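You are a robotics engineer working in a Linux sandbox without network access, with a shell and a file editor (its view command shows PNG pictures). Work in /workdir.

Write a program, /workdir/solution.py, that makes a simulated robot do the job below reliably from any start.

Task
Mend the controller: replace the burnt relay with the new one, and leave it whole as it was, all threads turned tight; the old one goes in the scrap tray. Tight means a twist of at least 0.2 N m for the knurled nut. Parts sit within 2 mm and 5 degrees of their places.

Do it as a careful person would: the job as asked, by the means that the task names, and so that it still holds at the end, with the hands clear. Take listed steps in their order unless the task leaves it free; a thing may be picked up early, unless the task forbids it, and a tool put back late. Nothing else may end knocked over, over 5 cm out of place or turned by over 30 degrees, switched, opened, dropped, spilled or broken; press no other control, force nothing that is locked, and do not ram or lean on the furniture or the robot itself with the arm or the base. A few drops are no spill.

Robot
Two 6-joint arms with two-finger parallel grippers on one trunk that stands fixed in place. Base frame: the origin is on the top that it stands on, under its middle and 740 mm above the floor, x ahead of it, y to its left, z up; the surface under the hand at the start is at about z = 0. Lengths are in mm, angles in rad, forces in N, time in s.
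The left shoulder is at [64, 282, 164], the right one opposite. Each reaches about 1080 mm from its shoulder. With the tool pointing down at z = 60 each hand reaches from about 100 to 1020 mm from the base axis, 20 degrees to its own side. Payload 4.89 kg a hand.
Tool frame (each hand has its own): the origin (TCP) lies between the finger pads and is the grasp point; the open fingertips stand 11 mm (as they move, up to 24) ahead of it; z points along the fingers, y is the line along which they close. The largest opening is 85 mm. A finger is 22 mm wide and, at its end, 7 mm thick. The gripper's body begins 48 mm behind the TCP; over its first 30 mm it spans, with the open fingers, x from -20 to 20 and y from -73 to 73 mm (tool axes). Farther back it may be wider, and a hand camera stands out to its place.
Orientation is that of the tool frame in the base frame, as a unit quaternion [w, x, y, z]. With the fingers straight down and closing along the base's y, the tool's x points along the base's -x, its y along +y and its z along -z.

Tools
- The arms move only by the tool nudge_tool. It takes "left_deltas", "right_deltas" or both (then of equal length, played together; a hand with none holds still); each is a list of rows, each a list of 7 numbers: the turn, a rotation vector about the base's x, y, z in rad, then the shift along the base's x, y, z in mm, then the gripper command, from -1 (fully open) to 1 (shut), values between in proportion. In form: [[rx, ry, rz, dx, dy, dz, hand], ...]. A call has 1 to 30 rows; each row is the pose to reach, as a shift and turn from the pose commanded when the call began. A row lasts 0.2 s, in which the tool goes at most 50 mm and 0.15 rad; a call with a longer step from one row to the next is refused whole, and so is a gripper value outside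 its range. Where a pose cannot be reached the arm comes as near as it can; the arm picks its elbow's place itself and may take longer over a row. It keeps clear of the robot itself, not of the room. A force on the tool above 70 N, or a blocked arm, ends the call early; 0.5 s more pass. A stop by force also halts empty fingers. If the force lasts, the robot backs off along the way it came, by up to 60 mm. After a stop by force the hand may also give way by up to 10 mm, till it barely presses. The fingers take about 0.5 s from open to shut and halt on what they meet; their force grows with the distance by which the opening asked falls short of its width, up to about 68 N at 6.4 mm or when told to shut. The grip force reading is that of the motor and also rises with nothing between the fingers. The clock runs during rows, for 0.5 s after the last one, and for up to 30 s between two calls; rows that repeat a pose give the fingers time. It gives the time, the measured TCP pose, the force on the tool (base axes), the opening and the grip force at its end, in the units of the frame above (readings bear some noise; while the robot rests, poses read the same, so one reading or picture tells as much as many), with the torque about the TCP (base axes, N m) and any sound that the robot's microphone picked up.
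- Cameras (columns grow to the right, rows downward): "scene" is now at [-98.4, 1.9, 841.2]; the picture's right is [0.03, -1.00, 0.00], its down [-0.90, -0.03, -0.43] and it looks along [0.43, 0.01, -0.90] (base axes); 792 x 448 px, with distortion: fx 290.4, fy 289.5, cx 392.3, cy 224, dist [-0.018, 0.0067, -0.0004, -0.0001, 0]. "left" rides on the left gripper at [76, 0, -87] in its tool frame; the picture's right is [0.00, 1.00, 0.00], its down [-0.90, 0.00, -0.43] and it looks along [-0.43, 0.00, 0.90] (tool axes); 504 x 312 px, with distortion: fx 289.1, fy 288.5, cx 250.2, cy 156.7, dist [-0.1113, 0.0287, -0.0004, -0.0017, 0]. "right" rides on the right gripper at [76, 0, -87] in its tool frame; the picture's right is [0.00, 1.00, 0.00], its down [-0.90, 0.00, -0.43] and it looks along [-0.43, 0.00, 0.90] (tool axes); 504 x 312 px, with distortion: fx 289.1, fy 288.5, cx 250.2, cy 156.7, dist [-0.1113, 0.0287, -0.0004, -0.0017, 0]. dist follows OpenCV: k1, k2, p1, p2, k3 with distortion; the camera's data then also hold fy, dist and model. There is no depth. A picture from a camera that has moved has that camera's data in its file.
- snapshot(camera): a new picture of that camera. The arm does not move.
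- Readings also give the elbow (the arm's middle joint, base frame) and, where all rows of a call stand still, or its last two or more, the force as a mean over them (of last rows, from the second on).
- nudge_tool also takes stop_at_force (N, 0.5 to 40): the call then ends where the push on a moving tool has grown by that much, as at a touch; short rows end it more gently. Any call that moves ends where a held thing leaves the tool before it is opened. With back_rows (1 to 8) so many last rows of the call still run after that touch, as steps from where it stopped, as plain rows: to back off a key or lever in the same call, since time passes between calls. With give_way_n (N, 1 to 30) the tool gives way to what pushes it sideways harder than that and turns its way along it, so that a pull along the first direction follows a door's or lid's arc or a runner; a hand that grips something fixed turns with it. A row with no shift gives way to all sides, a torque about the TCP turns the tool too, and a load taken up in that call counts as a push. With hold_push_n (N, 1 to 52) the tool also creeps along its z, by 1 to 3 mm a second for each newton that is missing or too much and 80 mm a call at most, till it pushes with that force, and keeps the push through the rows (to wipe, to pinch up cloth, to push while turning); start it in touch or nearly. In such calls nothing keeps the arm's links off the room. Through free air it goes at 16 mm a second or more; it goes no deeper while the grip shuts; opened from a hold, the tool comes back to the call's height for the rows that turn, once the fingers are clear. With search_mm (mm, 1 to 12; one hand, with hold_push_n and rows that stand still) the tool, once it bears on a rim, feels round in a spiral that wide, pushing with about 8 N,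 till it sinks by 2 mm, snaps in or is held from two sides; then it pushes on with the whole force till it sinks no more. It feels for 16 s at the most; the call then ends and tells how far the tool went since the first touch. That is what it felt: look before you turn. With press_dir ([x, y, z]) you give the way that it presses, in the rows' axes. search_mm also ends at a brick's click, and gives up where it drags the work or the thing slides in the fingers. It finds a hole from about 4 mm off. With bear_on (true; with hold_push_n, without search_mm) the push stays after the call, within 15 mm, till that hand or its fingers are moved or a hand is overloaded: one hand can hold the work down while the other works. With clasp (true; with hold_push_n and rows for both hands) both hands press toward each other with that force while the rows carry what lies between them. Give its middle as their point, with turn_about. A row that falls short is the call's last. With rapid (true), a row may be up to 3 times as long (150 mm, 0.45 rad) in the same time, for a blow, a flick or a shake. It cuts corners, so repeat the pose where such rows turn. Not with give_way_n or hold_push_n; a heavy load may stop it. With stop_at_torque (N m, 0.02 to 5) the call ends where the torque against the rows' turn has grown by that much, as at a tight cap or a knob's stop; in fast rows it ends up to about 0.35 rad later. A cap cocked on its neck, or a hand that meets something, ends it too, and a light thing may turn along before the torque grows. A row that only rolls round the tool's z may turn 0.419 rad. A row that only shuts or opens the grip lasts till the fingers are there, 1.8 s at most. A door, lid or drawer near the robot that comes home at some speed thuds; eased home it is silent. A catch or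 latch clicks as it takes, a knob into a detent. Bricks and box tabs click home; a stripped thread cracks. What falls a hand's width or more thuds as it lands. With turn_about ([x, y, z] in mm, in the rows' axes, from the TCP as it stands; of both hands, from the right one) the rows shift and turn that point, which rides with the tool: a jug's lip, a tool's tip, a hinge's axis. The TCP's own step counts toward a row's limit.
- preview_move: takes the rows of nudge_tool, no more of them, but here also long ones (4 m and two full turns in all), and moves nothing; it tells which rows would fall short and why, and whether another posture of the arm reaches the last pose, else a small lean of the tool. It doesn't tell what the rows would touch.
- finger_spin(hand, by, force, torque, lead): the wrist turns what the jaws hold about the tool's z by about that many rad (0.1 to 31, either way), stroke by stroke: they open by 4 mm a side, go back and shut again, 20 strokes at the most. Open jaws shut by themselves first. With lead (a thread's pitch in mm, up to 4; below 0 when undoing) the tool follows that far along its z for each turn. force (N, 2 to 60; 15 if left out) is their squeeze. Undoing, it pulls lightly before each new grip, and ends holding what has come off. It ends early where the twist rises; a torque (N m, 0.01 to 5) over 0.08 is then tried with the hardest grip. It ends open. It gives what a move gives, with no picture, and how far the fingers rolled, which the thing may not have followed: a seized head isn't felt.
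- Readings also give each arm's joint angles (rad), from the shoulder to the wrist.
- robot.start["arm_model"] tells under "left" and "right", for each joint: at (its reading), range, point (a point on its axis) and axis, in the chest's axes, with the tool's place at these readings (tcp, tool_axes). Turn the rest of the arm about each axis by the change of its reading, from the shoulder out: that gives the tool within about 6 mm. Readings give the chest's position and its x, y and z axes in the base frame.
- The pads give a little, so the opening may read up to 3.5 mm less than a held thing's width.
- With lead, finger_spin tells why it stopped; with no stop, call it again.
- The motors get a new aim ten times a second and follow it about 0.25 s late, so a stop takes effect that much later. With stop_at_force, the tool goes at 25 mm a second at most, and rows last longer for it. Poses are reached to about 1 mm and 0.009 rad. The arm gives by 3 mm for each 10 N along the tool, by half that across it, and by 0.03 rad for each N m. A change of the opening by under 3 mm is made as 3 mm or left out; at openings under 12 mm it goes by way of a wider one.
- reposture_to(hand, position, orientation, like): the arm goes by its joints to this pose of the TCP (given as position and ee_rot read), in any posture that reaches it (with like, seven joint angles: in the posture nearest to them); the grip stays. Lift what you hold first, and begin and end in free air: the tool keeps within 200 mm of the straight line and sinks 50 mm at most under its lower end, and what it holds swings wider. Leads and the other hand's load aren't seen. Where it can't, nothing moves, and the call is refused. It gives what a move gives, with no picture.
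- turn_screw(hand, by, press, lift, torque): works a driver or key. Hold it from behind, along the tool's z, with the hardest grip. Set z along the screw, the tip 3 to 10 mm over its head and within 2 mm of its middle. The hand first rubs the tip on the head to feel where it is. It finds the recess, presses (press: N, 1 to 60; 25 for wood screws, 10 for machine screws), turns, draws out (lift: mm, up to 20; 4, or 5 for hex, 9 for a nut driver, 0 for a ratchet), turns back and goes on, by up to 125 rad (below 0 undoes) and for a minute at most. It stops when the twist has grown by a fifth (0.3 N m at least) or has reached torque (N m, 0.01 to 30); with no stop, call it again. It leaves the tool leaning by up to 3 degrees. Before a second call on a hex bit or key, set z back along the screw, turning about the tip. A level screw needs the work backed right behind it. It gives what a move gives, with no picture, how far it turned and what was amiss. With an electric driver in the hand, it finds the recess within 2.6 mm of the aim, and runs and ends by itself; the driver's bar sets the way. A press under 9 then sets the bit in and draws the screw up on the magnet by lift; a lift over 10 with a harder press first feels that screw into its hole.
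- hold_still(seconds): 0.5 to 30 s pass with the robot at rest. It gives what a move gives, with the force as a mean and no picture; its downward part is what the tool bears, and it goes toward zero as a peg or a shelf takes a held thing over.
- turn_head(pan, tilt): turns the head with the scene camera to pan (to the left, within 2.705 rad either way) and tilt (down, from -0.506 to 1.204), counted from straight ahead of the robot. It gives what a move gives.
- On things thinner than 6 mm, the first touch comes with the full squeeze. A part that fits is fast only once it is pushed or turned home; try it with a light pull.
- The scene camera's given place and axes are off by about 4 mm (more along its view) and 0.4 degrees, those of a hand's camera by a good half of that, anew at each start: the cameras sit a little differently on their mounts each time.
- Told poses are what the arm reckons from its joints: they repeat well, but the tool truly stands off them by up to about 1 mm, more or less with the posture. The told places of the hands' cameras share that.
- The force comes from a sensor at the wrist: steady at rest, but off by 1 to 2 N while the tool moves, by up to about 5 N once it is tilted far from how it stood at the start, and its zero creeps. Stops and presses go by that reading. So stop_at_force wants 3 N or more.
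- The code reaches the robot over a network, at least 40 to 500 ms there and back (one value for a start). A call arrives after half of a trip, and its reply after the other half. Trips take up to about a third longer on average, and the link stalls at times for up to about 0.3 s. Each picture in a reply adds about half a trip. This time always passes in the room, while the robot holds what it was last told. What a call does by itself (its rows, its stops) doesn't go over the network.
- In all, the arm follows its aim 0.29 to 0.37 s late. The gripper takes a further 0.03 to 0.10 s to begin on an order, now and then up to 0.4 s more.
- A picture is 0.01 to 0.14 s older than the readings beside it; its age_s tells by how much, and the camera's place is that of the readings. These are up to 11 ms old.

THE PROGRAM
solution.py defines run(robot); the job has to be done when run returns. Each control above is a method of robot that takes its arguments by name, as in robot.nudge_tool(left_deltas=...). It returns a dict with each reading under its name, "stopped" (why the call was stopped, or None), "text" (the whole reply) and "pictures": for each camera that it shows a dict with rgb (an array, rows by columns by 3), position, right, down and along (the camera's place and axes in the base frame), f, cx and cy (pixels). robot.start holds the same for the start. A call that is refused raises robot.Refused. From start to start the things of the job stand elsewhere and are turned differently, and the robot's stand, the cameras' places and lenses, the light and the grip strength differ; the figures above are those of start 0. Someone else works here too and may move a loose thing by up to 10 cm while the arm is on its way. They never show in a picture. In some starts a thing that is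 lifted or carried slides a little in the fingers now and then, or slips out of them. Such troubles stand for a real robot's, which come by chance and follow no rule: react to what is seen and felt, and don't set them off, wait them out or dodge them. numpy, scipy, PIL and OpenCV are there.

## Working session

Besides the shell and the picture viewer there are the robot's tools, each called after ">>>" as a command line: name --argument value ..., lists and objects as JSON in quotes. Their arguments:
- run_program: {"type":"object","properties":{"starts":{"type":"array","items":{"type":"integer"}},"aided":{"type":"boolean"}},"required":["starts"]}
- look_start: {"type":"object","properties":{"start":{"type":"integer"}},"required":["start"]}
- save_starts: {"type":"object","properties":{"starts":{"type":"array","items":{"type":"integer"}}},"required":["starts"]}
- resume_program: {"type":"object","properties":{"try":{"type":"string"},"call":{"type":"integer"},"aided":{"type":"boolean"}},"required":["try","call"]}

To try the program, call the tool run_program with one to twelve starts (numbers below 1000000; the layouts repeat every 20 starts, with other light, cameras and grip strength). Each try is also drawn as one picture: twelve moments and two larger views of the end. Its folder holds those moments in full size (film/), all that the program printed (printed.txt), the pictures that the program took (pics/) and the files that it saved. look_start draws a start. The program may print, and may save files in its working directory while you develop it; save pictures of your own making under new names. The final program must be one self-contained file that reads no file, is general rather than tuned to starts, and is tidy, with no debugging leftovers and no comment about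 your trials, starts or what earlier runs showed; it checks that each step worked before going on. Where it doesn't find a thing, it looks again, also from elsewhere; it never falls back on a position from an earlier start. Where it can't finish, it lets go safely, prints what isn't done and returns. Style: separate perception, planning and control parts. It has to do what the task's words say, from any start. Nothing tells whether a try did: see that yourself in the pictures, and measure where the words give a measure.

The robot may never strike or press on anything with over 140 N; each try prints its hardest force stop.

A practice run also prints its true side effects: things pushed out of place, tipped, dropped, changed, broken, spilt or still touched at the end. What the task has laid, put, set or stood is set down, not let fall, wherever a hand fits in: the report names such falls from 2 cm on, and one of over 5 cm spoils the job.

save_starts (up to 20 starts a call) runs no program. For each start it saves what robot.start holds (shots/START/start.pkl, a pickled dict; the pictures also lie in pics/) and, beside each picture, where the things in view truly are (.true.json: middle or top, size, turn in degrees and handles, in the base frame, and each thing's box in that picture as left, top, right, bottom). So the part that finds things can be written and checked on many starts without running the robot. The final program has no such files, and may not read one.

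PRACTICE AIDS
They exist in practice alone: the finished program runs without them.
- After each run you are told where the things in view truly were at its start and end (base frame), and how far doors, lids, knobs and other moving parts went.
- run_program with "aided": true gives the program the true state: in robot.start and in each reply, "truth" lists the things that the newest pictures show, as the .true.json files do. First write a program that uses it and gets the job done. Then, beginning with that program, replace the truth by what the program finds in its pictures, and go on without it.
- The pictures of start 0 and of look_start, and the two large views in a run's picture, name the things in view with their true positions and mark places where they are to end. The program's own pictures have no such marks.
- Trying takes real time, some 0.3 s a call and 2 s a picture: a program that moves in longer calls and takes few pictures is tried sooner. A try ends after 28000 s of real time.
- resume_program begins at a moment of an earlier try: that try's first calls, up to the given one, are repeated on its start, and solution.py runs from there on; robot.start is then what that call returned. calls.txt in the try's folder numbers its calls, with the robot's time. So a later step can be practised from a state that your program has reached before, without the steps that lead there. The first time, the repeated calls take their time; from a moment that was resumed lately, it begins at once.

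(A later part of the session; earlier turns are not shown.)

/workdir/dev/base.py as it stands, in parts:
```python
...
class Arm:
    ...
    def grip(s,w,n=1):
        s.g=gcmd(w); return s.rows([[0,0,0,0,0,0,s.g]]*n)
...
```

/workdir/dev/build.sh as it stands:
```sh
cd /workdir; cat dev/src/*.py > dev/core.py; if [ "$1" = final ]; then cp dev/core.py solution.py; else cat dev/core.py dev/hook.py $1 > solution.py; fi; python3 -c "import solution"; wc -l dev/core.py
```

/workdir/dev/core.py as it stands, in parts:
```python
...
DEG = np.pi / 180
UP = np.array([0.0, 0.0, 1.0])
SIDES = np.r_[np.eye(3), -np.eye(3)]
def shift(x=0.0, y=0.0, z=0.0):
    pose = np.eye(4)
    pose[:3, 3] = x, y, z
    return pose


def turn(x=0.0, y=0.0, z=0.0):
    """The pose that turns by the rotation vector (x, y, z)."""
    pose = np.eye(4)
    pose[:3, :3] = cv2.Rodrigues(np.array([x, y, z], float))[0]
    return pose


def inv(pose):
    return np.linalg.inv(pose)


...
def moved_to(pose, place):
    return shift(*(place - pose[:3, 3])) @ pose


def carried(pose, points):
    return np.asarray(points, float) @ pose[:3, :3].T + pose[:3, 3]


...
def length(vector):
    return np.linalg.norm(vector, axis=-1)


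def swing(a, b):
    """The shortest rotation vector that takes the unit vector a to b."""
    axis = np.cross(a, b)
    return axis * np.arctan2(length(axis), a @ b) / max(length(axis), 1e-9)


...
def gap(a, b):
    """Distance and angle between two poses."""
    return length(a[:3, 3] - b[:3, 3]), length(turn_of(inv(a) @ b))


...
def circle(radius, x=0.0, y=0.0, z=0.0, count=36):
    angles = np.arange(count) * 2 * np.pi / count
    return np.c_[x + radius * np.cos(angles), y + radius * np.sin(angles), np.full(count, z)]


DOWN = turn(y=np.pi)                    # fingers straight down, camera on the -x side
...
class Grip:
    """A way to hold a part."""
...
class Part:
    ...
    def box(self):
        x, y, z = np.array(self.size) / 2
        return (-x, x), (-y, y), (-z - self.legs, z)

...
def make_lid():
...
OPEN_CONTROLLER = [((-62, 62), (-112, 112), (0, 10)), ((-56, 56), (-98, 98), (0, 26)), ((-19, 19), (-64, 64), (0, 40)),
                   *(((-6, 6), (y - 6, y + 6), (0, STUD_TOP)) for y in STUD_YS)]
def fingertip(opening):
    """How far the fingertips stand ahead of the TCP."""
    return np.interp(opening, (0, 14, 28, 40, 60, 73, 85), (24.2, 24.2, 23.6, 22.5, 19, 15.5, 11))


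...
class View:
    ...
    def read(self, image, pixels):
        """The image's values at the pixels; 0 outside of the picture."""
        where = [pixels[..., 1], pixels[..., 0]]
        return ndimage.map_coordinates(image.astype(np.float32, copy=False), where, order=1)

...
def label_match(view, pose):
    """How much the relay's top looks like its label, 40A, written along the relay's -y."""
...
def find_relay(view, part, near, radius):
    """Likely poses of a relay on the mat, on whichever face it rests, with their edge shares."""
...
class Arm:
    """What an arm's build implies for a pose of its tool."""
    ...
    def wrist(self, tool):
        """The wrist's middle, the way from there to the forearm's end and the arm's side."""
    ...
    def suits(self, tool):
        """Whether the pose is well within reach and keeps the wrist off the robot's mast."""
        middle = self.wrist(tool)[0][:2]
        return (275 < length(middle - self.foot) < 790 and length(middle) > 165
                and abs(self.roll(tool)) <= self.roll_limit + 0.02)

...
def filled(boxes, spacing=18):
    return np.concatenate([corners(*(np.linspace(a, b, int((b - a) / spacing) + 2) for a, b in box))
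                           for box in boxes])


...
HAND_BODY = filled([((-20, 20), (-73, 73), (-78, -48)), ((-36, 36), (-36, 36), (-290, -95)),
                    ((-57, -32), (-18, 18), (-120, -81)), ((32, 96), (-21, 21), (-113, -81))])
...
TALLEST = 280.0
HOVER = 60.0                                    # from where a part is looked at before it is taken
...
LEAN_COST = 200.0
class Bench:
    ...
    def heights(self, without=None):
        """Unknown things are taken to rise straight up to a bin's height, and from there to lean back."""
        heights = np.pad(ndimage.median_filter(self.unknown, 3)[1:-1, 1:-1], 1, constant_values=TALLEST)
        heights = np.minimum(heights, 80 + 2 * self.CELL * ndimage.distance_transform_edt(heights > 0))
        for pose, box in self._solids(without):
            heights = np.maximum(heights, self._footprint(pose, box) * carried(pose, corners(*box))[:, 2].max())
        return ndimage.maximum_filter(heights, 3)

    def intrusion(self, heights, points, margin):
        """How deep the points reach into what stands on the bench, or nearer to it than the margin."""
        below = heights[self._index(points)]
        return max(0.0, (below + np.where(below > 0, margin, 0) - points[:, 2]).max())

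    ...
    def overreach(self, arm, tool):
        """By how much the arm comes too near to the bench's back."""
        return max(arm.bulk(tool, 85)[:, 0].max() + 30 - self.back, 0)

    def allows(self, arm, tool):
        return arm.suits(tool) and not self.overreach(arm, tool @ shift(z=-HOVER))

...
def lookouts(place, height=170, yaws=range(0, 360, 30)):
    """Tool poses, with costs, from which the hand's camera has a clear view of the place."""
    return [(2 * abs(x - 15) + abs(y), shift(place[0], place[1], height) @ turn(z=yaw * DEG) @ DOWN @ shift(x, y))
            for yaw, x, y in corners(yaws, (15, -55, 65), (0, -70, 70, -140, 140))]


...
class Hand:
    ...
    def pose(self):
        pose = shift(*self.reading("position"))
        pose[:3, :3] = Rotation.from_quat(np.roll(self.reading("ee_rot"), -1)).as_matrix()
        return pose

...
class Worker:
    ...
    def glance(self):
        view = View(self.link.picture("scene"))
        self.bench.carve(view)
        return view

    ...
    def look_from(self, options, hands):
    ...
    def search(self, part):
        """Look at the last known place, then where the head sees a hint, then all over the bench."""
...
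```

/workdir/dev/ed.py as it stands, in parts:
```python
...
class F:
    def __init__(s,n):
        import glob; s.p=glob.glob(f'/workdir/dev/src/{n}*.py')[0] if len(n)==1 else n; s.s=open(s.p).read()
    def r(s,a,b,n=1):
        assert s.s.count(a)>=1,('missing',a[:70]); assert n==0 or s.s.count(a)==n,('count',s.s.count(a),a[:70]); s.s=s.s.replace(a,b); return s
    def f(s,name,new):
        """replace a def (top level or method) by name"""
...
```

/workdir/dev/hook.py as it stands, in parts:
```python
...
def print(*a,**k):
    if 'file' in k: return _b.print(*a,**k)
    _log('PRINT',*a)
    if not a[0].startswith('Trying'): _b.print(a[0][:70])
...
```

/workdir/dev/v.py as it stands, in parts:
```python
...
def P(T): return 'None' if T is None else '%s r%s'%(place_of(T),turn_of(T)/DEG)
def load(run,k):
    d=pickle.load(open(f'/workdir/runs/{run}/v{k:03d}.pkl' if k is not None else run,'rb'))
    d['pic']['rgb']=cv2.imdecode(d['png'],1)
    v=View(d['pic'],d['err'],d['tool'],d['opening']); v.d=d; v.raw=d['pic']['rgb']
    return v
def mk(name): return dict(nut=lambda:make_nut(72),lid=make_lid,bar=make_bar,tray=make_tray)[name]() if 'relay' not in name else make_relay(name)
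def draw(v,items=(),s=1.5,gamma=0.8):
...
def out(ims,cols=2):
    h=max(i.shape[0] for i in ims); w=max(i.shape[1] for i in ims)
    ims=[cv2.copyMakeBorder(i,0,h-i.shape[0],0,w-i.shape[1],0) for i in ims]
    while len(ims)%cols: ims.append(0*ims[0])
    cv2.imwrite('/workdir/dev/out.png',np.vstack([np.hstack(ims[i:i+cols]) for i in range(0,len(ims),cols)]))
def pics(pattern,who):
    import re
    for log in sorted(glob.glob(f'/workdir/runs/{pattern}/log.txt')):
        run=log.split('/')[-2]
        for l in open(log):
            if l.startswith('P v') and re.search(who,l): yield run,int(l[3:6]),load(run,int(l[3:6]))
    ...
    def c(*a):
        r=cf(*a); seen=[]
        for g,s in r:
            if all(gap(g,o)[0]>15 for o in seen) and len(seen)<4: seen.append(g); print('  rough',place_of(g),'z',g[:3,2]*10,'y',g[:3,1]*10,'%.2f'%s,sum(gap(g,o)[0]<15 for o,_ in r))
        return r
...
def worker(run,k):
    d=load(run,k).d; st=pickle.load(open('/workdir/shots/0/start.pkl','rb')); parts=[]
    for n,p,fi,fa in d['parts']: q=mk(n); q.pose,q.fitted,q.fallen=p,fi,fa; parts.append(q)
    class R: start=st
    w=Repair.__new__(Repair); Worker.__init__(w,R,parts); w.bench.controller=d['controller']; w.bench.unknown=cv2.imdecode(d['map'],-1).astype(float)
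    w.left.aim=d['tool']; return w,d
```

View /workdir/runs/030_start20/film.png

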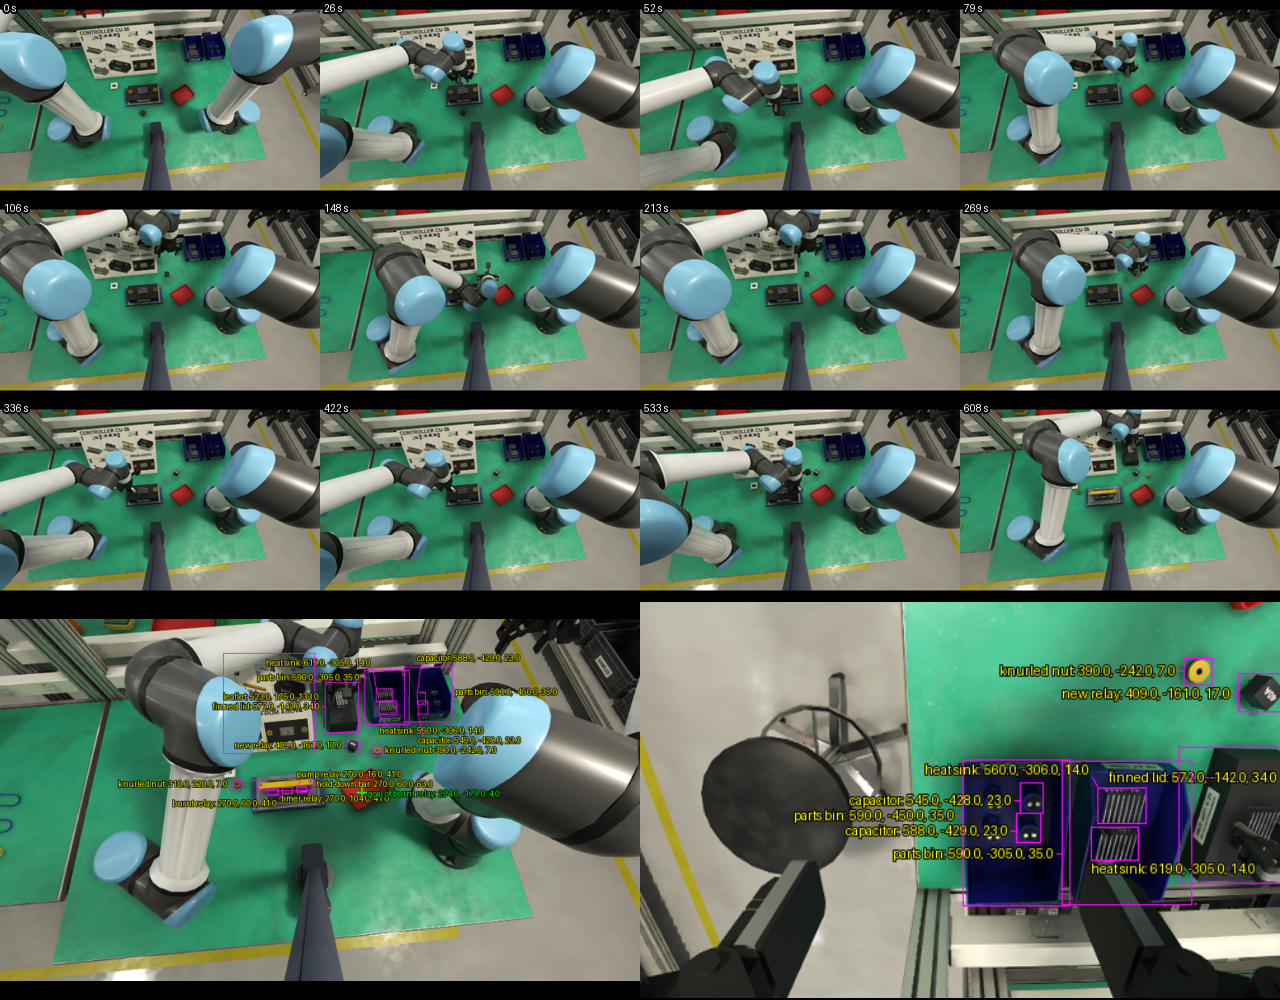

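```bash
cd /workdir/dev; cat > u2.py <<'E'
from v import *
st=pickle.load(open('/workdir/shots/0/start.pkl','rb')); arm=Arm(st['arm_model']['left'])
def links(tool):
    m,b,s=arm.wrist(tool); end=m+100*b+127*s
    sh=np.array([*arm.foot,163.8])-7*s; d=end-sh; D=length(d); u=d/D
    a=(425**2-392**2+D*D)/2/D; n=np.cross(u,s); n*=np.sign(n[2])
    return m,end,sh+a*u+np.sqrt(425**2-a*a)*n
def dist(end,el,pts):
    u=(el-end)/length(el-end); t=(pts-end)@u; r=length(pts-end-t[:,None]*u); d=np.where(t>0,r,length(pts-end)); i=d.argmin()
    return 'd %.0f t %.0f r %.0f at %s rel %s'%(d[i],t[i],r[i],pts[i],pts[i]-end)
t=moved_to(DOWN,np.array([572.2,-141.6,78.2])); print(links(t))
for run,k,ps in(('029_start20',14,[(380.8,-96.2,44.7),(389.7,-100,53.4),(390.9,-99.7,40.5)]),):
    d=load(run,k).d
    lid=make_lid(); pts=carried(d['controller']@lid.seat,filled(lid.bulk,3))
    for p in ps:
        m,end,el=links(moved_to(d['tool'],np.array(p))); print(m,end,el,dist(end,el,pts))
for run in('029_start20','024_start15','029_start37'):
    L=open(f'/workdir/runs/{run}/log.txt').read().split('\n'); import re
    for i,l in enumerate(L):
        if l.startswith('P v') and 'scene' not in l: k=int(l[3:6])
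        if 'leant' in l:
            kk=k
            if 'travel' in l: kk=k+1
            d=load(run,kk).d; p=np.array(re.search(r'\[(.*?)\]',l).group(1).split(),float)
            pts=[carried(d['controller'],filled(OPEN_CONTROLLER,3))]+[carried(q,filled(mk(n).bulk or [mk(n).box()],3)) for n,q,_,_ in d['parts'] if q is not None]
            m,end,el=links(moved_to(d['tool'],p)); print(run,p,d['tool'][:3,2],m,end,el,dist(end,el,np.concatenate(pts)),re.search(r'\w+ leant.*? N',l).group(0))
E
python u2.py
```

```text
(array([ 572.2, -141.6,  320.3]), array([570.1,  20. , 320.3]), array([284.6, 238.9, 475.9]))
[209.9 -78.1 215.2] [273.3  61.  162.7] [181.1 210.4 513.2] d 74 t -66 r 33 at [273.8  61.4  89. ] rel [  0.5   0.3 -73.7]
[218.8 -81.9 223.9] [280.9  57.6 170.8] [181.4 215.  515.8] d 82 t -72 r 39 at [282.1  58.4  89. ] rel [  1.2   0.8 -81.8]
[220.  -81.6 211. ] [281.8  58.  157.8] [187.6 206.2 508.3] d 69 t -61 r 31 at [282.1  58.4  89. ] rel [  0.3   0.4 -68.8]
029_start20 [ 389.7 -100.    53.4] [ 0.7 -0.1 -0.7] [218.8 -81.9 223.9] [280.9  57.6 170.8] [181.4 215.  515.8] d 82 t -72 r 39 at [282.1  58.4  89. ] rel [  1.2   0.8 -81.8] forearm leant on something, up to 76 N
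029_start20 [390.9 -99.7  40.5] [ 0.7 -0.1 -0.7] [221.1 -81.5 212.1] [282.5  58.4 159.2] [187.4 207.4 509.1] d 70 t -63 r 32 at [282.1  58.4  89. ] rel [ -0.4  -0.  -70.2] forearm leant on something, up to 75 N
029_start20 [358.7 -96.   71.2] [ 0.7 -0.1 -0.7] [188.9 -77.8 242.8] [256.6  60.2 192.5] [159.3 231.3 531.5] d 103 t -89 r 53 at [257.2  61.3  89. ] rel [   0.6    1.2 -103.5] forearm leant on something, up to 17 N
029_start20 [390.4 -99.1  51.6] [ 0.7 -0.1 -0.7] [220.8 -79.4 223.1] [282.1  60.3 169.8] [182.6 215.6 515.8] d 81 t -71 r 39 at [282.1  61.4  89. ] rel [ -0.    1.  -80.8] forearm leant on something, up to 73 N
029_start20 [ 396.8 -159.5   31.4] [ 0.7 -0.1 -0.7] [ 226.7 -141.1  202.7] [294.1  -3.2 152.1] [191.8 175.6 485.6] d 68 t -54 r 42 at [282.7  -2.   85. ] rel [-11.4   1.2 -67.1] forearm leant on something, up to 17 N
029_start20 [ 397.2 -159.9   33.1] [ 0.7 -0.1 -0.7] [ 227.1 -141.5  204.4] [294.5  -3.6 153.8] [191.4 176.4 486.4] d 70 t -56 r 42 at [282.7  -4.9  85. ] rel [-11.8  -1.3 -68.8] forearm leant on something, up to 25 N
029_start20 [ 396.4 -158.2   41.3] [ 0.7 -0.1 -0.7] [ 225.2 -138.1  211.3] [292.9  -0.7 159.6] [188.8 181.1 490.9] d 75 t -61 r 44 at [282.7  -2.   85. ] rel [-10.2  -1.3 -74.6] forearm leant on something, up to 25 N
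029_start20 [ 570.9 -140.2   83.3] [-0.  0. -1.] [ 571.4 -140.7  325.4] [569.3  20.9 325.6] [282.7 240.6 478.3] d 342 t 152 r 342 at [287.1  88.2  89. ] rel [-282.1   67.3 -236.6] forearm leant on something, up to 13 N
029_start20 [ 572.3 -141.    77.5] [-0.  0. -1.] [ 572.8 -141.5  319.6] [570.6  20.1 319.8] [285.  238.9 475.6] d 339 t 153 r 339 at [287.1  88.2  89. ] rel [-283.5   68.1 -230.8] forearm leant on something, up to 43 N
029_start20 [ 572.  -141.8   78.3] [-0.  0. -1.] [ 572.5 -142.3  320.4] [570.5  19.3 320.6] [284.9 238.6 475.6] d 339 t 153 r 339 at [287.1  88.2  89. ] rel [-283.4   68.9 -231.6] forearm leant on something, up to 43 N
029_start20 [ 570.4 -139.3  128.8] [-0.  0. -1.] [ 570.9 -139.8  370.9] [568.7  21.8 371.1] [272.1 248.9 490. ] d 368 t 166 r 368 at [287.1  88.2  89. ] rel [-281.6   66.4 -282.1] forearm leant on something, up to 43 N
029_start20 [ 572.7 -142.6   80.9] [ 0. -0. -1.] [ 571.2 -142.1  323. ] [569.4  19.5 322.4] [283.7 239.2 476.7] d 292 t -179 r 230 at [ 568.5 -122.    67. ] rel [  -0.9 -141.5 -255.4] forearm leant on something, up to 28 N
029_start20 [ 573.2 -142.3   81.2] [ 0. -0. -1.] [ 571.7 -141.8  323.3] [569.8  19.8 322.7] [283.9 239.3 476.7] d 292 t -181 r 230 at [ 571.4 -122.    67. ] rel [   1.7 -141.8 -255.7] forearm leant on something, up to 28 N
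029_start20 [ 572.1 -141.7   86.8] [ 0. -0. -1.] [ 570.7 -139.3  328.8] [568.4  22.4 327.8] [281.4 241.8 479.9] d 299 t -183 r 237 at [ 567.5 -124.    67. ] rel [  -0.9 -146.4 -260.8] forearm leant on something, up to 28 N
024_start15 [375.2 -37.1  32.1] [ 0.7 -0.2 -0.7] [212.3  15.5 203.2] [263.5 154.8 139.1] [201.1 232.6 518.3] d 65 t -55 r 34 at [264.3 175.8  78. ] rel [  0.8  21.  -61.1] forearm leant on something, up to 62 N
024_start15 [375.7 -37.6  33.3] [ 0.7 -0.2 -0.7] [212.8  15.  204.4] [263.9 154.3 140.3] [200.5 233.5 519. ] d 66 t -56 r 35 at [264.3 175.8  78. ] rel [  0.4  21.5 -62.3] forearm leant on something, up to 69 N
024_start15 [375.7 -36.1  40.7] [ 0.7 -0.2 -0.7] [211.7  17.8 210.4] [263.  156.6 145.5] [196.9 238.7 523. ] d 70 t -61 r 34 at [264.3 175.8  78. ] rel [  1.3  19.2 -67.5] forearm leant on something, up to 57 N
029_start37 [460.9 377.1  71.6] [-0.7  0.3 -0.7] [618.3 308.6 242.3] [539.  432.5 309.4] [231.8 420.  552.6] d 304 t -86 r 291 at [427.5 407.6  28. ] rel [-111.5  -24.8 -281.4] wrist leant on something, up to 8 N
```

```bash
cd /workdir/dev; cat ed.py; cp -r src src_029; cat > x2.py <<'E'
from ed import F
F('e').r('''        self.foot = points[0, :2]
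''','''        self.foot, self.shoulder = points[0, :2], points[0] + chest
        self.upper_arm, self.forearm = length(np.cross(np.diff(points[2:5], axis=0), axes[1]))
''').r('def __init__(self, model):','def __init__(self, model, chest):').f('bulk','''    def links(self, tool):
        """Points on the underside of the wrist and the forearm, which feel no touch."""
        middle, back, side = self.wrist(tool)
        end = middle + 100 * back + 127 * side
        span = length(self.shoulder - end)
        inward = (self.shoulder - end) / span
        bend = np.arccos(min((self.forearm ** 2 + span ** 2 - self.upper_arm ** 2) / (2 * self.forearm * span), 1))
        raised = np.cross(inward, side)
        to_elbow = inward * np.cos(bend) + raised * np.sign(raised[2]) * np.sin(bend)
        balls = np.r_[[middle], np.linspace(middle + 100 * back, end, 3), end + np.outer((70, 140, 210), to_elbow)]
        return np.concatenate(balls[:, None] + 78 * HALF_BALL)

    def bulk(self, tool, opening):
        """Points that fill the hand and bound the arm."""
        half, tip = opening / 2, fingertip(opening)
        jaw = filled([((-11, 11), (half, half + 11), (tip - 38, tip)),
                      ((-14, 14), (half, half + 30), (tip - 70, tip - 44))])
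        return np.r_[carried(tool, np.r_[jaw, jaw * [1, -1, 1], HAND_BODY]), self.links(tool)]
''').r('''JOINT = filled([((-50, 50), (-50, 50), (-50, 50))], 40)
''','''HALF_BALL = np.concatenate([circle(np.sin(n * 30 * DEG), z=-np.cos(n * 30 * DEG), count=1 + 5 * n) for n in range(4)])
''').w()
F('f').r('Arm(link.reply["arm_model"][side])','Arm(link.reply["arm_model"][side], link.reply["chest position"])').w()
E
python x2.py; bash build.sh
cat > u3.py <<'E'
from v import *
import json
ims=[]
for run in sys.argv[1:]:
    k=[k for _,k,v in pics(run,'look_over<look_for')][1]
    w,d=worker(run,k); B=w.bench; s=int(run.split('start')[1])%20
    L=[t for t in (lambda d:d if isinstance(d,list) else d['things'])(json.load(open(f'/workdir/shots/{s}/pics/000_scene.true.json'))) if t['name']=='leaflet'][0]
    T=shift(*L['centre'])@turn(z=(L['yaw']+90)*DEG); c=(carried(T,np.array([(-96,-210,0),(-96,210,0),(38,210,0),(38,-210,0)]))[:,:2]-B.CORNER)/5
    for H in (ndimage.median_filter(B.unknown,3),B.heights()):
        im=cv2.applyColorMap((H*255./280).clip(0,255).astype(np.uint8),cv2.COLORMAP_JET); im[H==0]=40
        im=cv2.resize(im,None,fx=2,fy=2,interpolation=0); cv2.polylines(im,[(c[:,::-1]*2).astype(np.int32)],True,(255,255,255),1)
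        ims.append(im[::-1,::-1])
out(ims)
E
python u3.py 029_start20 029_start37 029_start34
```

```text
import re
class F:
    def __init__(s,n):
        import glob; s.p=glob.glob(f'/workdir/dev/src/{n}*.py')[0] if len(n)==1 else n; s.s=open(s.p).read()
    def r(s,a,b,n=1):
        assert s.s.count(a)>=1,('missing',a[:70]); assert n==0 or s.s.count(a)==n,('count',s.s.count(a),a[:70]); s.s=s.s.replace(a,b); return s
    def f(s,name,new):
        """replace a def (top level or method) by name"""
        m=re.search(r'^( *)(@staticmethod\n *)?def %s\('%name,s.s,re.M); assert m,name
        ind=len(m.group(1)); lines=s.s[m.end():].split('\n'); n=1
        while n<len(lines) and (not lines[n].strip() or len(lines[n])-len(lines[n].lstrip())>ind): n+=1
        while not lines[n-1].strip(): n-=1
        end=m.end()+len('\n'.join(lines[:n]))+1
        if not new:
            while s.s[end:end+1]=='\n': end+=1
        s.s=s.s[:m.start()]+new.lstrip('\n')+s.s[end:]; return s
    def w(s): open(s.p,'w').write(s.s)
1979 dev/core.py
```

View /workdir/dev/out.png

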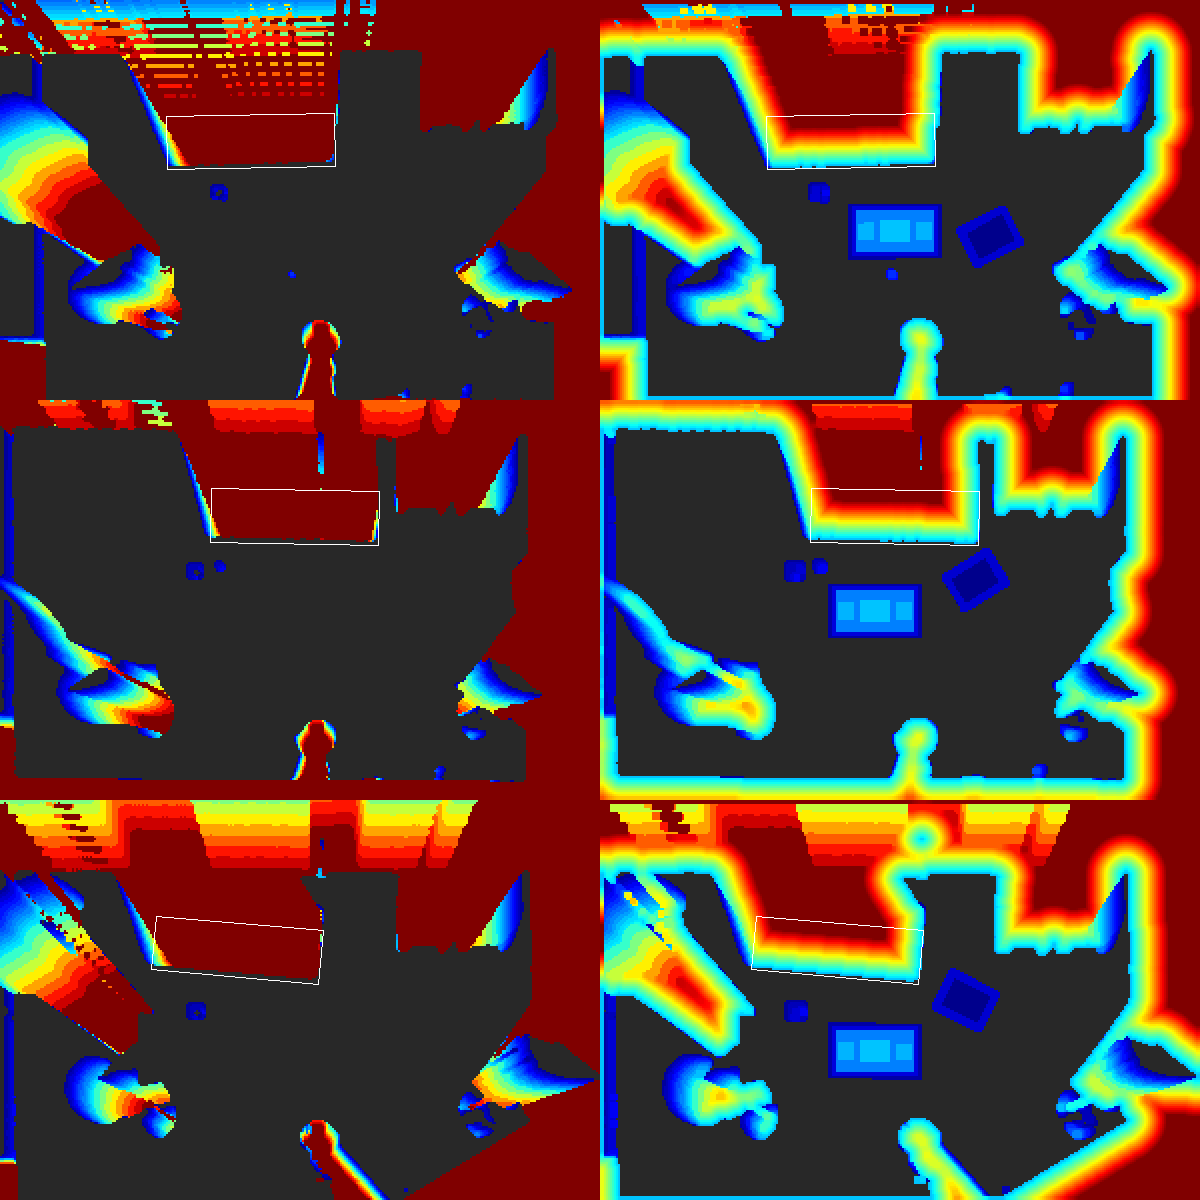

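```bash
cd /workdir/dev; grep "P v" ../runs/029_start20/log.txt | head -12; cat > u4.py <<'E'
from v import *
ims=[]
for run in ('029_start20','029_start34'):
    for _,k,v in pics(run,'scene'):
        im=v.raw[...,::-1].copy(); im[v.mat]=im[v.mat]//2+np.array([127,0,127],np.uint8); ims.append(im)
out(ims[:4])
E
python u4.py
```

```text
P v001 scene glance<overview<survey
P v002 left survey
P v003 left survey
P v004 left survey
P v005 left survey
P v006 left survey
P v007 left look_over<look_for<found_at
P v008 scene glance<survey
P v009 scene glance<overview<search
P v010 left look_over<look_for<found_at
P v011 left pick<take<fetch
P v012 left note_load<close_on<grasp
```

View /workdir/dev/out.png

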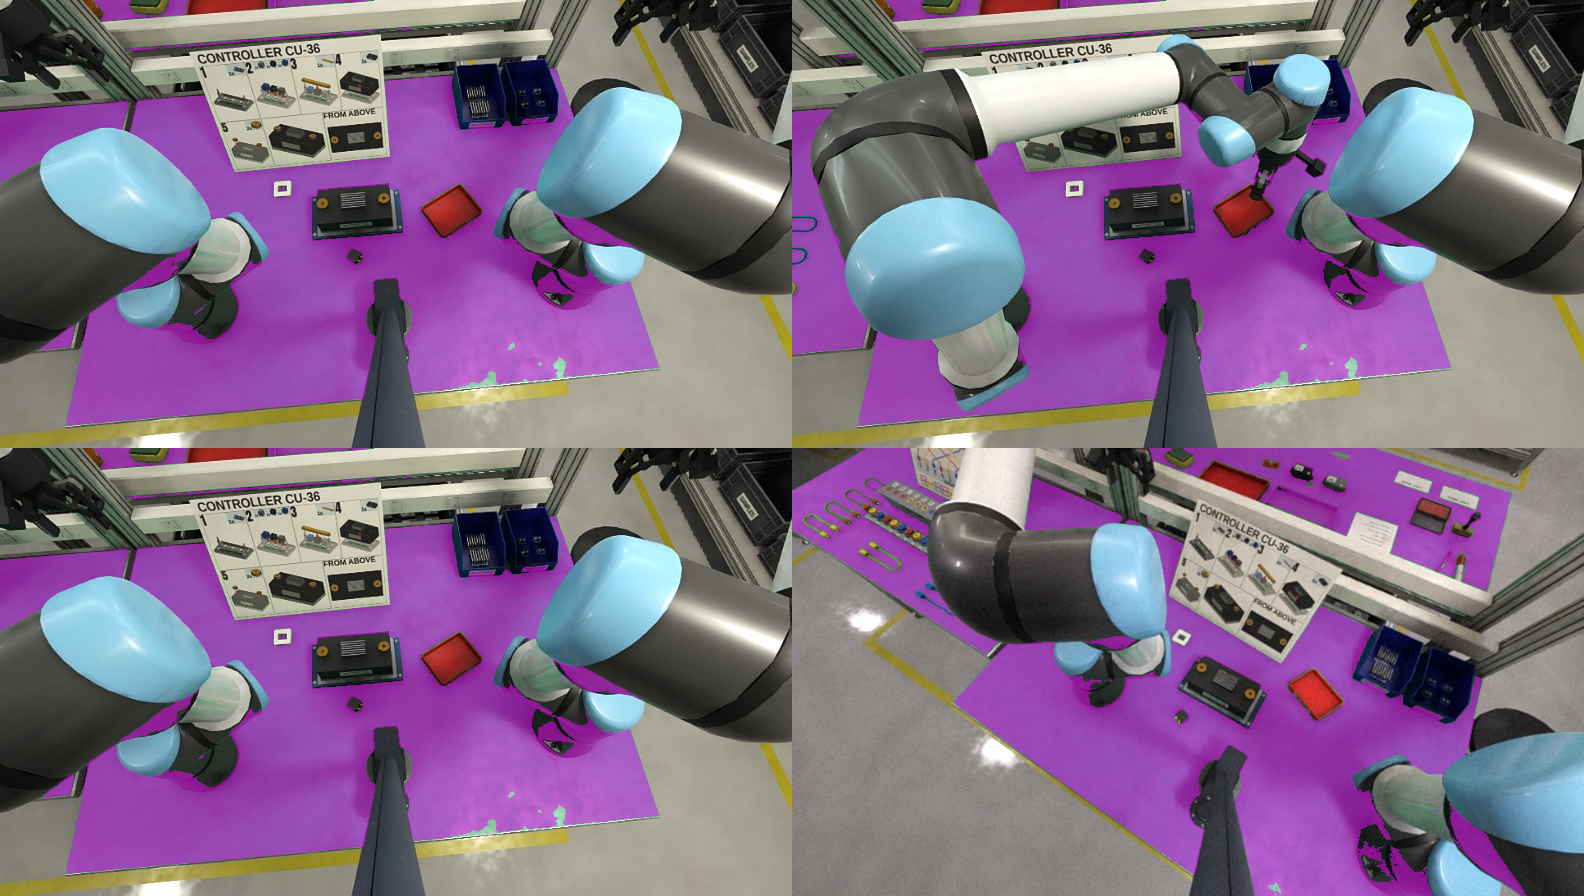

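```bash
cd /workdir/dev; cat > x3.py <<'E'
from ed import F
F('e').r('''        heights = np.minimum(heights, 80 + 2 * self.CELL * ndimage.distance_transform_edt(heights > 0))
''','''        heights = np.minimum(heights, 80 + self.CELL * ndimage.distance_transform_edt(heights > 0, (2, 40)))
''').r('"""Unknown things are taken to rise straight up to a bin\'s height, and from there to lean back."""',
'"""The fronts of unknown things are taken to rise straight up to a bin\'s height, and then to lean back."""'
).f('allows','''    def allows(self, heights, arm, tool):
        """Whether the arm behind the hand has room, at this pose and drawn back from it."""
        back = tool @ shift(z=-HOVER)
        return (arm.suits(tool) and not self.overreach(arm, back)
                and not self.intrusion(heights, np.r_[arm.links(tool), arm.links(back)], 2))
''').r('''        closing, handle = sign * part.pose[:3, :3] @ grip.axis, part.pose[:3, :3] @ grip.spot
''','''        closing, handle = sign * part.pose[:3, :3] @ grip.axis, part.pose[:3, :3] @ (grip.spot * (grip.axis == 0))
''').r('''LEAN_COST * length(swing(approach, -UP)) + abs(along),''','''grip.cost + LEAN_COST * length(swing(approach, -UP)) + abs(along),''').w()
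F('b').r('''along the part's length
''','''along the part's length
    cost: float = 0.0           # of a grip that is for want of room only
''').r('''grips=[Grip(SIDES[0], 28, 3), Grip(SIDES[1], 28, 3)], seat=seat, fitted=seat is not None)''',
'''grips=[Grip(SIDES[0], 28, 3), Grip(SIDES[1], 28, 3), Grip(UP, 34, 3, (0, 0, -4), cost=400)],
                seat=seat, fitted=seat is not None)''').w()
F('g').r('self.bench.allows(hand.arm, tool)','self.bench.allows(heights, hand.arm, tool)').r('self.bench.allows(arm, tool)','self.bench.allows(heights, arm, tool)').r('''            if gap(hand.pose, tool)[0] > 6:
''','''            near_side = carried(inv(hand.pose) @ part.pose, part.shell[0].points)[:, 2].min()
            if gap(hand.pose, tool)[0] > 6 and (part.fallen or fingertip(hand.opening) - near_side < 5):
''').r('''            self.botched += [self.chosen] * (3 if isinstance(trouble, Blocked) else 1)
''','''            blocked = isinstance(trouble, Blocked) or "leant on" in self.link.reply["text"]
            self.botched += [self.chosen] * (3 if blocked else 1)
''').w()
F('h').r('''        self.search(self.tray)
        self.glance()
''','''        self.search(self.tray)
        self.look_from(lookouts(carried(pose, (0, 300, 0)), TALLEST + 30), [self.left])
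''').r('"""Find the controller and the tray, and learn from the lid how the left camera sits."""','"""Find the controller, the tray and free mat, and learn from the lid how the left camera sits."""').w()
E
python x3.py; bash build.sh; python - <<'E'
from v import *
st=pickle.load(open('/workdir/shots/0/start.pkl','rb'))
for s in('left','right'):
    a=Arm(st['arm_model'][s],st['chest position']); print(a.shoulder,a.upper_arm,a.forearm)
    t=moved_to(DOWN,np.array([572.2,-141.6,78.2])); L=a.links(t).reshape(7,-1,3); print(L[:,0])
E
python mkres.py 029_start28 42 7 1
```

```text
1986 dev/core.py
[ 59.9 419.9 163.8] 425.0795465803637 391.9715848950829
[[ 572.2 -141.6  242.3]
 [ 492.8  -80.7  242.3]
 [ 531.5  -30.4  242.3]
 [ 570.1   20.   242.3]
 [ 519.5   59.6  270.1]
 [ 468.9   99.1  297.9]
 [ 418.3  138.7  325.7]]
[  59.9 -420.1  163.8] 425.07798611319544 392.02810165690926
[[ 572.2 -141.6  242.2]
 [ 475.7 -167.9  242.2]
 [ 492.4 -229.2  242.2]
 [ 509.1 -290.4  242.2]
 [ 455.7 -305.6  284.8]
 [ 402.3 -320.7  327.5]
 [ 348.9 -335.8  370.1]]
1986 dev/core.py
call ['245', '446.9', 's', 'snapshot'] look_around<look_for<found_at None
```

```bash
cd /workdir; tail -5 solution.py | cut -c1-100
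```

```text
Repair.steps=_steps
_i0=Repair.__init__
def _i(s,robot):
    robot.start['pictures']=robot.snapshot(camera='scene')['pictures']; _i0(s,robot)
Repair.__init__=_i
```

>>> resume_program --try "029_start28" --call 245 --aided true

```text
start 28: the program ran to its end; ended at 503 s after 36 calls; force stops 0; side effects: none; picture: runs/031_start28/film.png
truly, at the start (base frame, mm): finned lid middle [270.0, 60.0, 56.0], turned -90.0 degrees; new relay middle [373.0, 333.0, 14.0], turned -141.0 degrees; knurled nut middle [270.0, 132.0, 78.0], turned -90.0 degrees; knurled nut middle [270.0, -12.0, 78.0], turned -90.0 degrees; scrap tray top [250.0, -171.0, 4.0], turned -99.0 degrees; leaflet middle [546.0, -6.0, 133.0], turned -92.0 degrees; parts bin middle [590.0, -305.0, 35.0], turned -91.0 degrees; heat sink middle [560.0, -306.0, 14.0], turned -91.0 degrees; heat sink middle [619.0, -305.0, 14.0], turned -92.0 degrees; capacitor middle [545.0, -428.0, 23.0], turned -88.0 degrees; capacitor middle [588.0, -428.0, 23.0], turned -87.0 degrees; parts bin middle [590.0, -450.0, 35.0], turned -88.0 degrees; capacitor middle [547.0, -474.0, 23.0], turned -90.0 degrees; scrap tray middle [250.0, -171.0, 11.0], turned -99.0 degrees; capacitor middle [590.0, -473.0, 23.0], turned -88.0 degrees
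truly, at the end (base frame, mm): hold-down bar middle [170.0, 120.0, 5.0], turned -89.0 degrees; finned lid middle [530.0, 339.0, 34.0], turned -91.0 degrees; timer relay middle [270.0, 104.0, 41.0], turned -90.0 degrees; new relay middle [410.0, 340.0, 17.0], turned -140.0 degrees; pump relay middle [270.0, 16.0, 41.0], turned -90.0 degrees; knurled nut middle [389.0, 165.0, 7.0], turned -54.0 degrees; knurled nut middle [370.0, -200.0, 7.0], turned 94.0 degrees; burnt relay middle [247.0, -168.0, 18.0], turned -104.0 degrees; scrap tray top [249.0, -173.0, 4.0], turned -97.0 degrees; capacitor middle [547.0, -474.0, 23.0], turned -90.0 degrees; capacitor middle [545.0, -428.0, 23.0], turned -88.0 degrees; capacitor middle [590.0, -473.0, 23.0], turned -88.0 degrees; capacitor middle [588.0, -428.0, 23.0], turned -87.0 degrees; parts bin middle [590.0, -450.0, 35.0], turned -88.0 degrees; heat sink middle [560.0, -306.0, 14.0], turned -91.0 degrees; parts bin middle [590.0, -305.0, 35.0], turned -91.0 degrees
The relay is replaced and the controller is closed and tight.
```

```bash
cd /workdir; grep -E "TROUBLE|feel<|close_on|find " runs/031_start28/log.txt | sed -E 's/ +/ /g; s/stopped in row.*/TOUCH/' | cut -c1-140; python - <<'E'
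import re
s=open('dev/S').read()
s=s.replace("        if l.startswith('TROUBLE'):","        if 'leant on' in l: k='LEANT '+re.search(r'(\\w+ \\w+) leant',l).group(1); c[k]=c.get(k,0)+1\n        if l.startswith('TROUBLE'):")
open('dev/S','w').write(s)
E
bash dev/build.sh; sed -n 364,384p runs/029_start20/log.txt | sed -E 's/ +/ /g' | cut -c1-110
```

```text
 find old relay [235.6 -83.1 14. ] r[120.2 -14.1 120.2]
C 481.1 feel<grasp<pick l [234.7 -83.2 43.8] e [0. 0. 0.] F [-0.8 0.4 0.5] w 43.2 TOUCH
C 483.3 set_opening<close_on<grasp l [234.8 -82.8 45.1] e [ 0.1 0.4 -0.2] F [-0.9 0.7 -0.5] w 28.1 
P v006 left note_load<close_on<grasp
C 485.4 feel<lift<pick l [234.6 -82.8 72.2] e [-0.1 0.4 -0.1] F [-0.7 0.8 -1.3] w 28.1 
C 490.7 feel<lower_onto<set_down l [ 249.8 -168.5 54.4] e [0.2 0.6 0.4] F [-1.2 1. -0.1] w 28.1 
C 492.5 feel<lower_onto<set_down l [ 250. -169. 49.3] e [0. 0. 0.] F [-1.3 0.9 0.5] w 28.1 TOUCH
1986 dev/core.py
C 720.9 travel<look_over<look_for l [ 408.6 -145.7 169.8] e [-0.4 0.7 -0.2] F [-0.9 0.9 -0.7] w 85.3 hardest p
P v057 left look_over<look_for<found_at
 find new relay [ 408.7 -161.4 21. ] r[ 0. 0. -35.9]
C 725.6 travel<pick<fetch l [ 408.4 -160.9 101.5] e [-0.3 0.5 -0.1] F [ 0.1 1.1 -0.7] w 43.5 hardest press of 
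P v058 left pick<fetch<plug_in_new_relay
 find new relay None
C 729.6 travel<look_over<look_for l [ 416.1 -147.8 170.2] e [-0.1 0.6 0.2] F [-0.4 0.8 -0.3] w 85.3 hardest pr
P v059 left look_over<look_for<found_at
 find new relay None
C 733.4 travel<look_around<look_for l [ 417.4 -148.2 190. ] e [0.1 0.9 0. ] F [ 0.4 0.7 -0.9] w 85.3 hardest p
P v060 left look_around<look_for<found_at
C 737.4 travel<look_around<look_for l [ 407.6 -146.2 189.7] e [ 0.2 0.3 -0.3] F [-0.1 0.8 -0.7] w 85.3 hardest
P v061 left look_around<look_for<found_at
C 742.7 travel<look_around<look_for l [ 394.1 -162.1 189.6] e [ 0.3 0.6 -0.4] F [-0.3 0.4 -0.8] w 85.3 hardest
P v062 left look_around<look_for<found_at
C 748.0 travel<look_around<look_for l [ 410.8 -175.6 190.4] e [0.8 0.8 0.4] F [-1.2 0.1 -1.1] w 85.3 hardest p
P v063 left look_around<look_for<found_at
 find_anyhow new relay [ 408.9 -161.4 20.8] r[ 1. 1. -35.7] tilt 1
C 765.7 travel<pick<fetch l [ 409.2 -160.9 101. ] e [ 0.3 0.5 -0.6] F [-0.5 1.2 -0.9] w 42.9 hardest press of 
P v064 left pick<fetch<plug_in_new_relay
 find new relay [ 409.1 -161.5 21. ] r[ 0. 0. -36.5]
```

```bash
cd /workdir/dev; cat > u5.py <<'E'
from v import *
ims=[]
for k in (58,59):
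    v=load('029_start20',k); q=mk('new relay'); f=find_relay(v,q,np.array([409,-161,21]),130)
    for p,s in f: print(k,P(p),'%.2f'%s,'%.2f'%label_match(v,p))
    ims.append(draw(v,[(q.outlines[:1],p,(0,255,0)) for p,s in f]))
out(ims)
E
python u5.py
```

```text
59 [ 497.9 -110.3   14. ] r[  0.  127.3 127.3] 0.14 0.08
59 [ 532.4 -184.5   14. ] r[-127.    -0.6 -127. ] 0.11 -0.13
```

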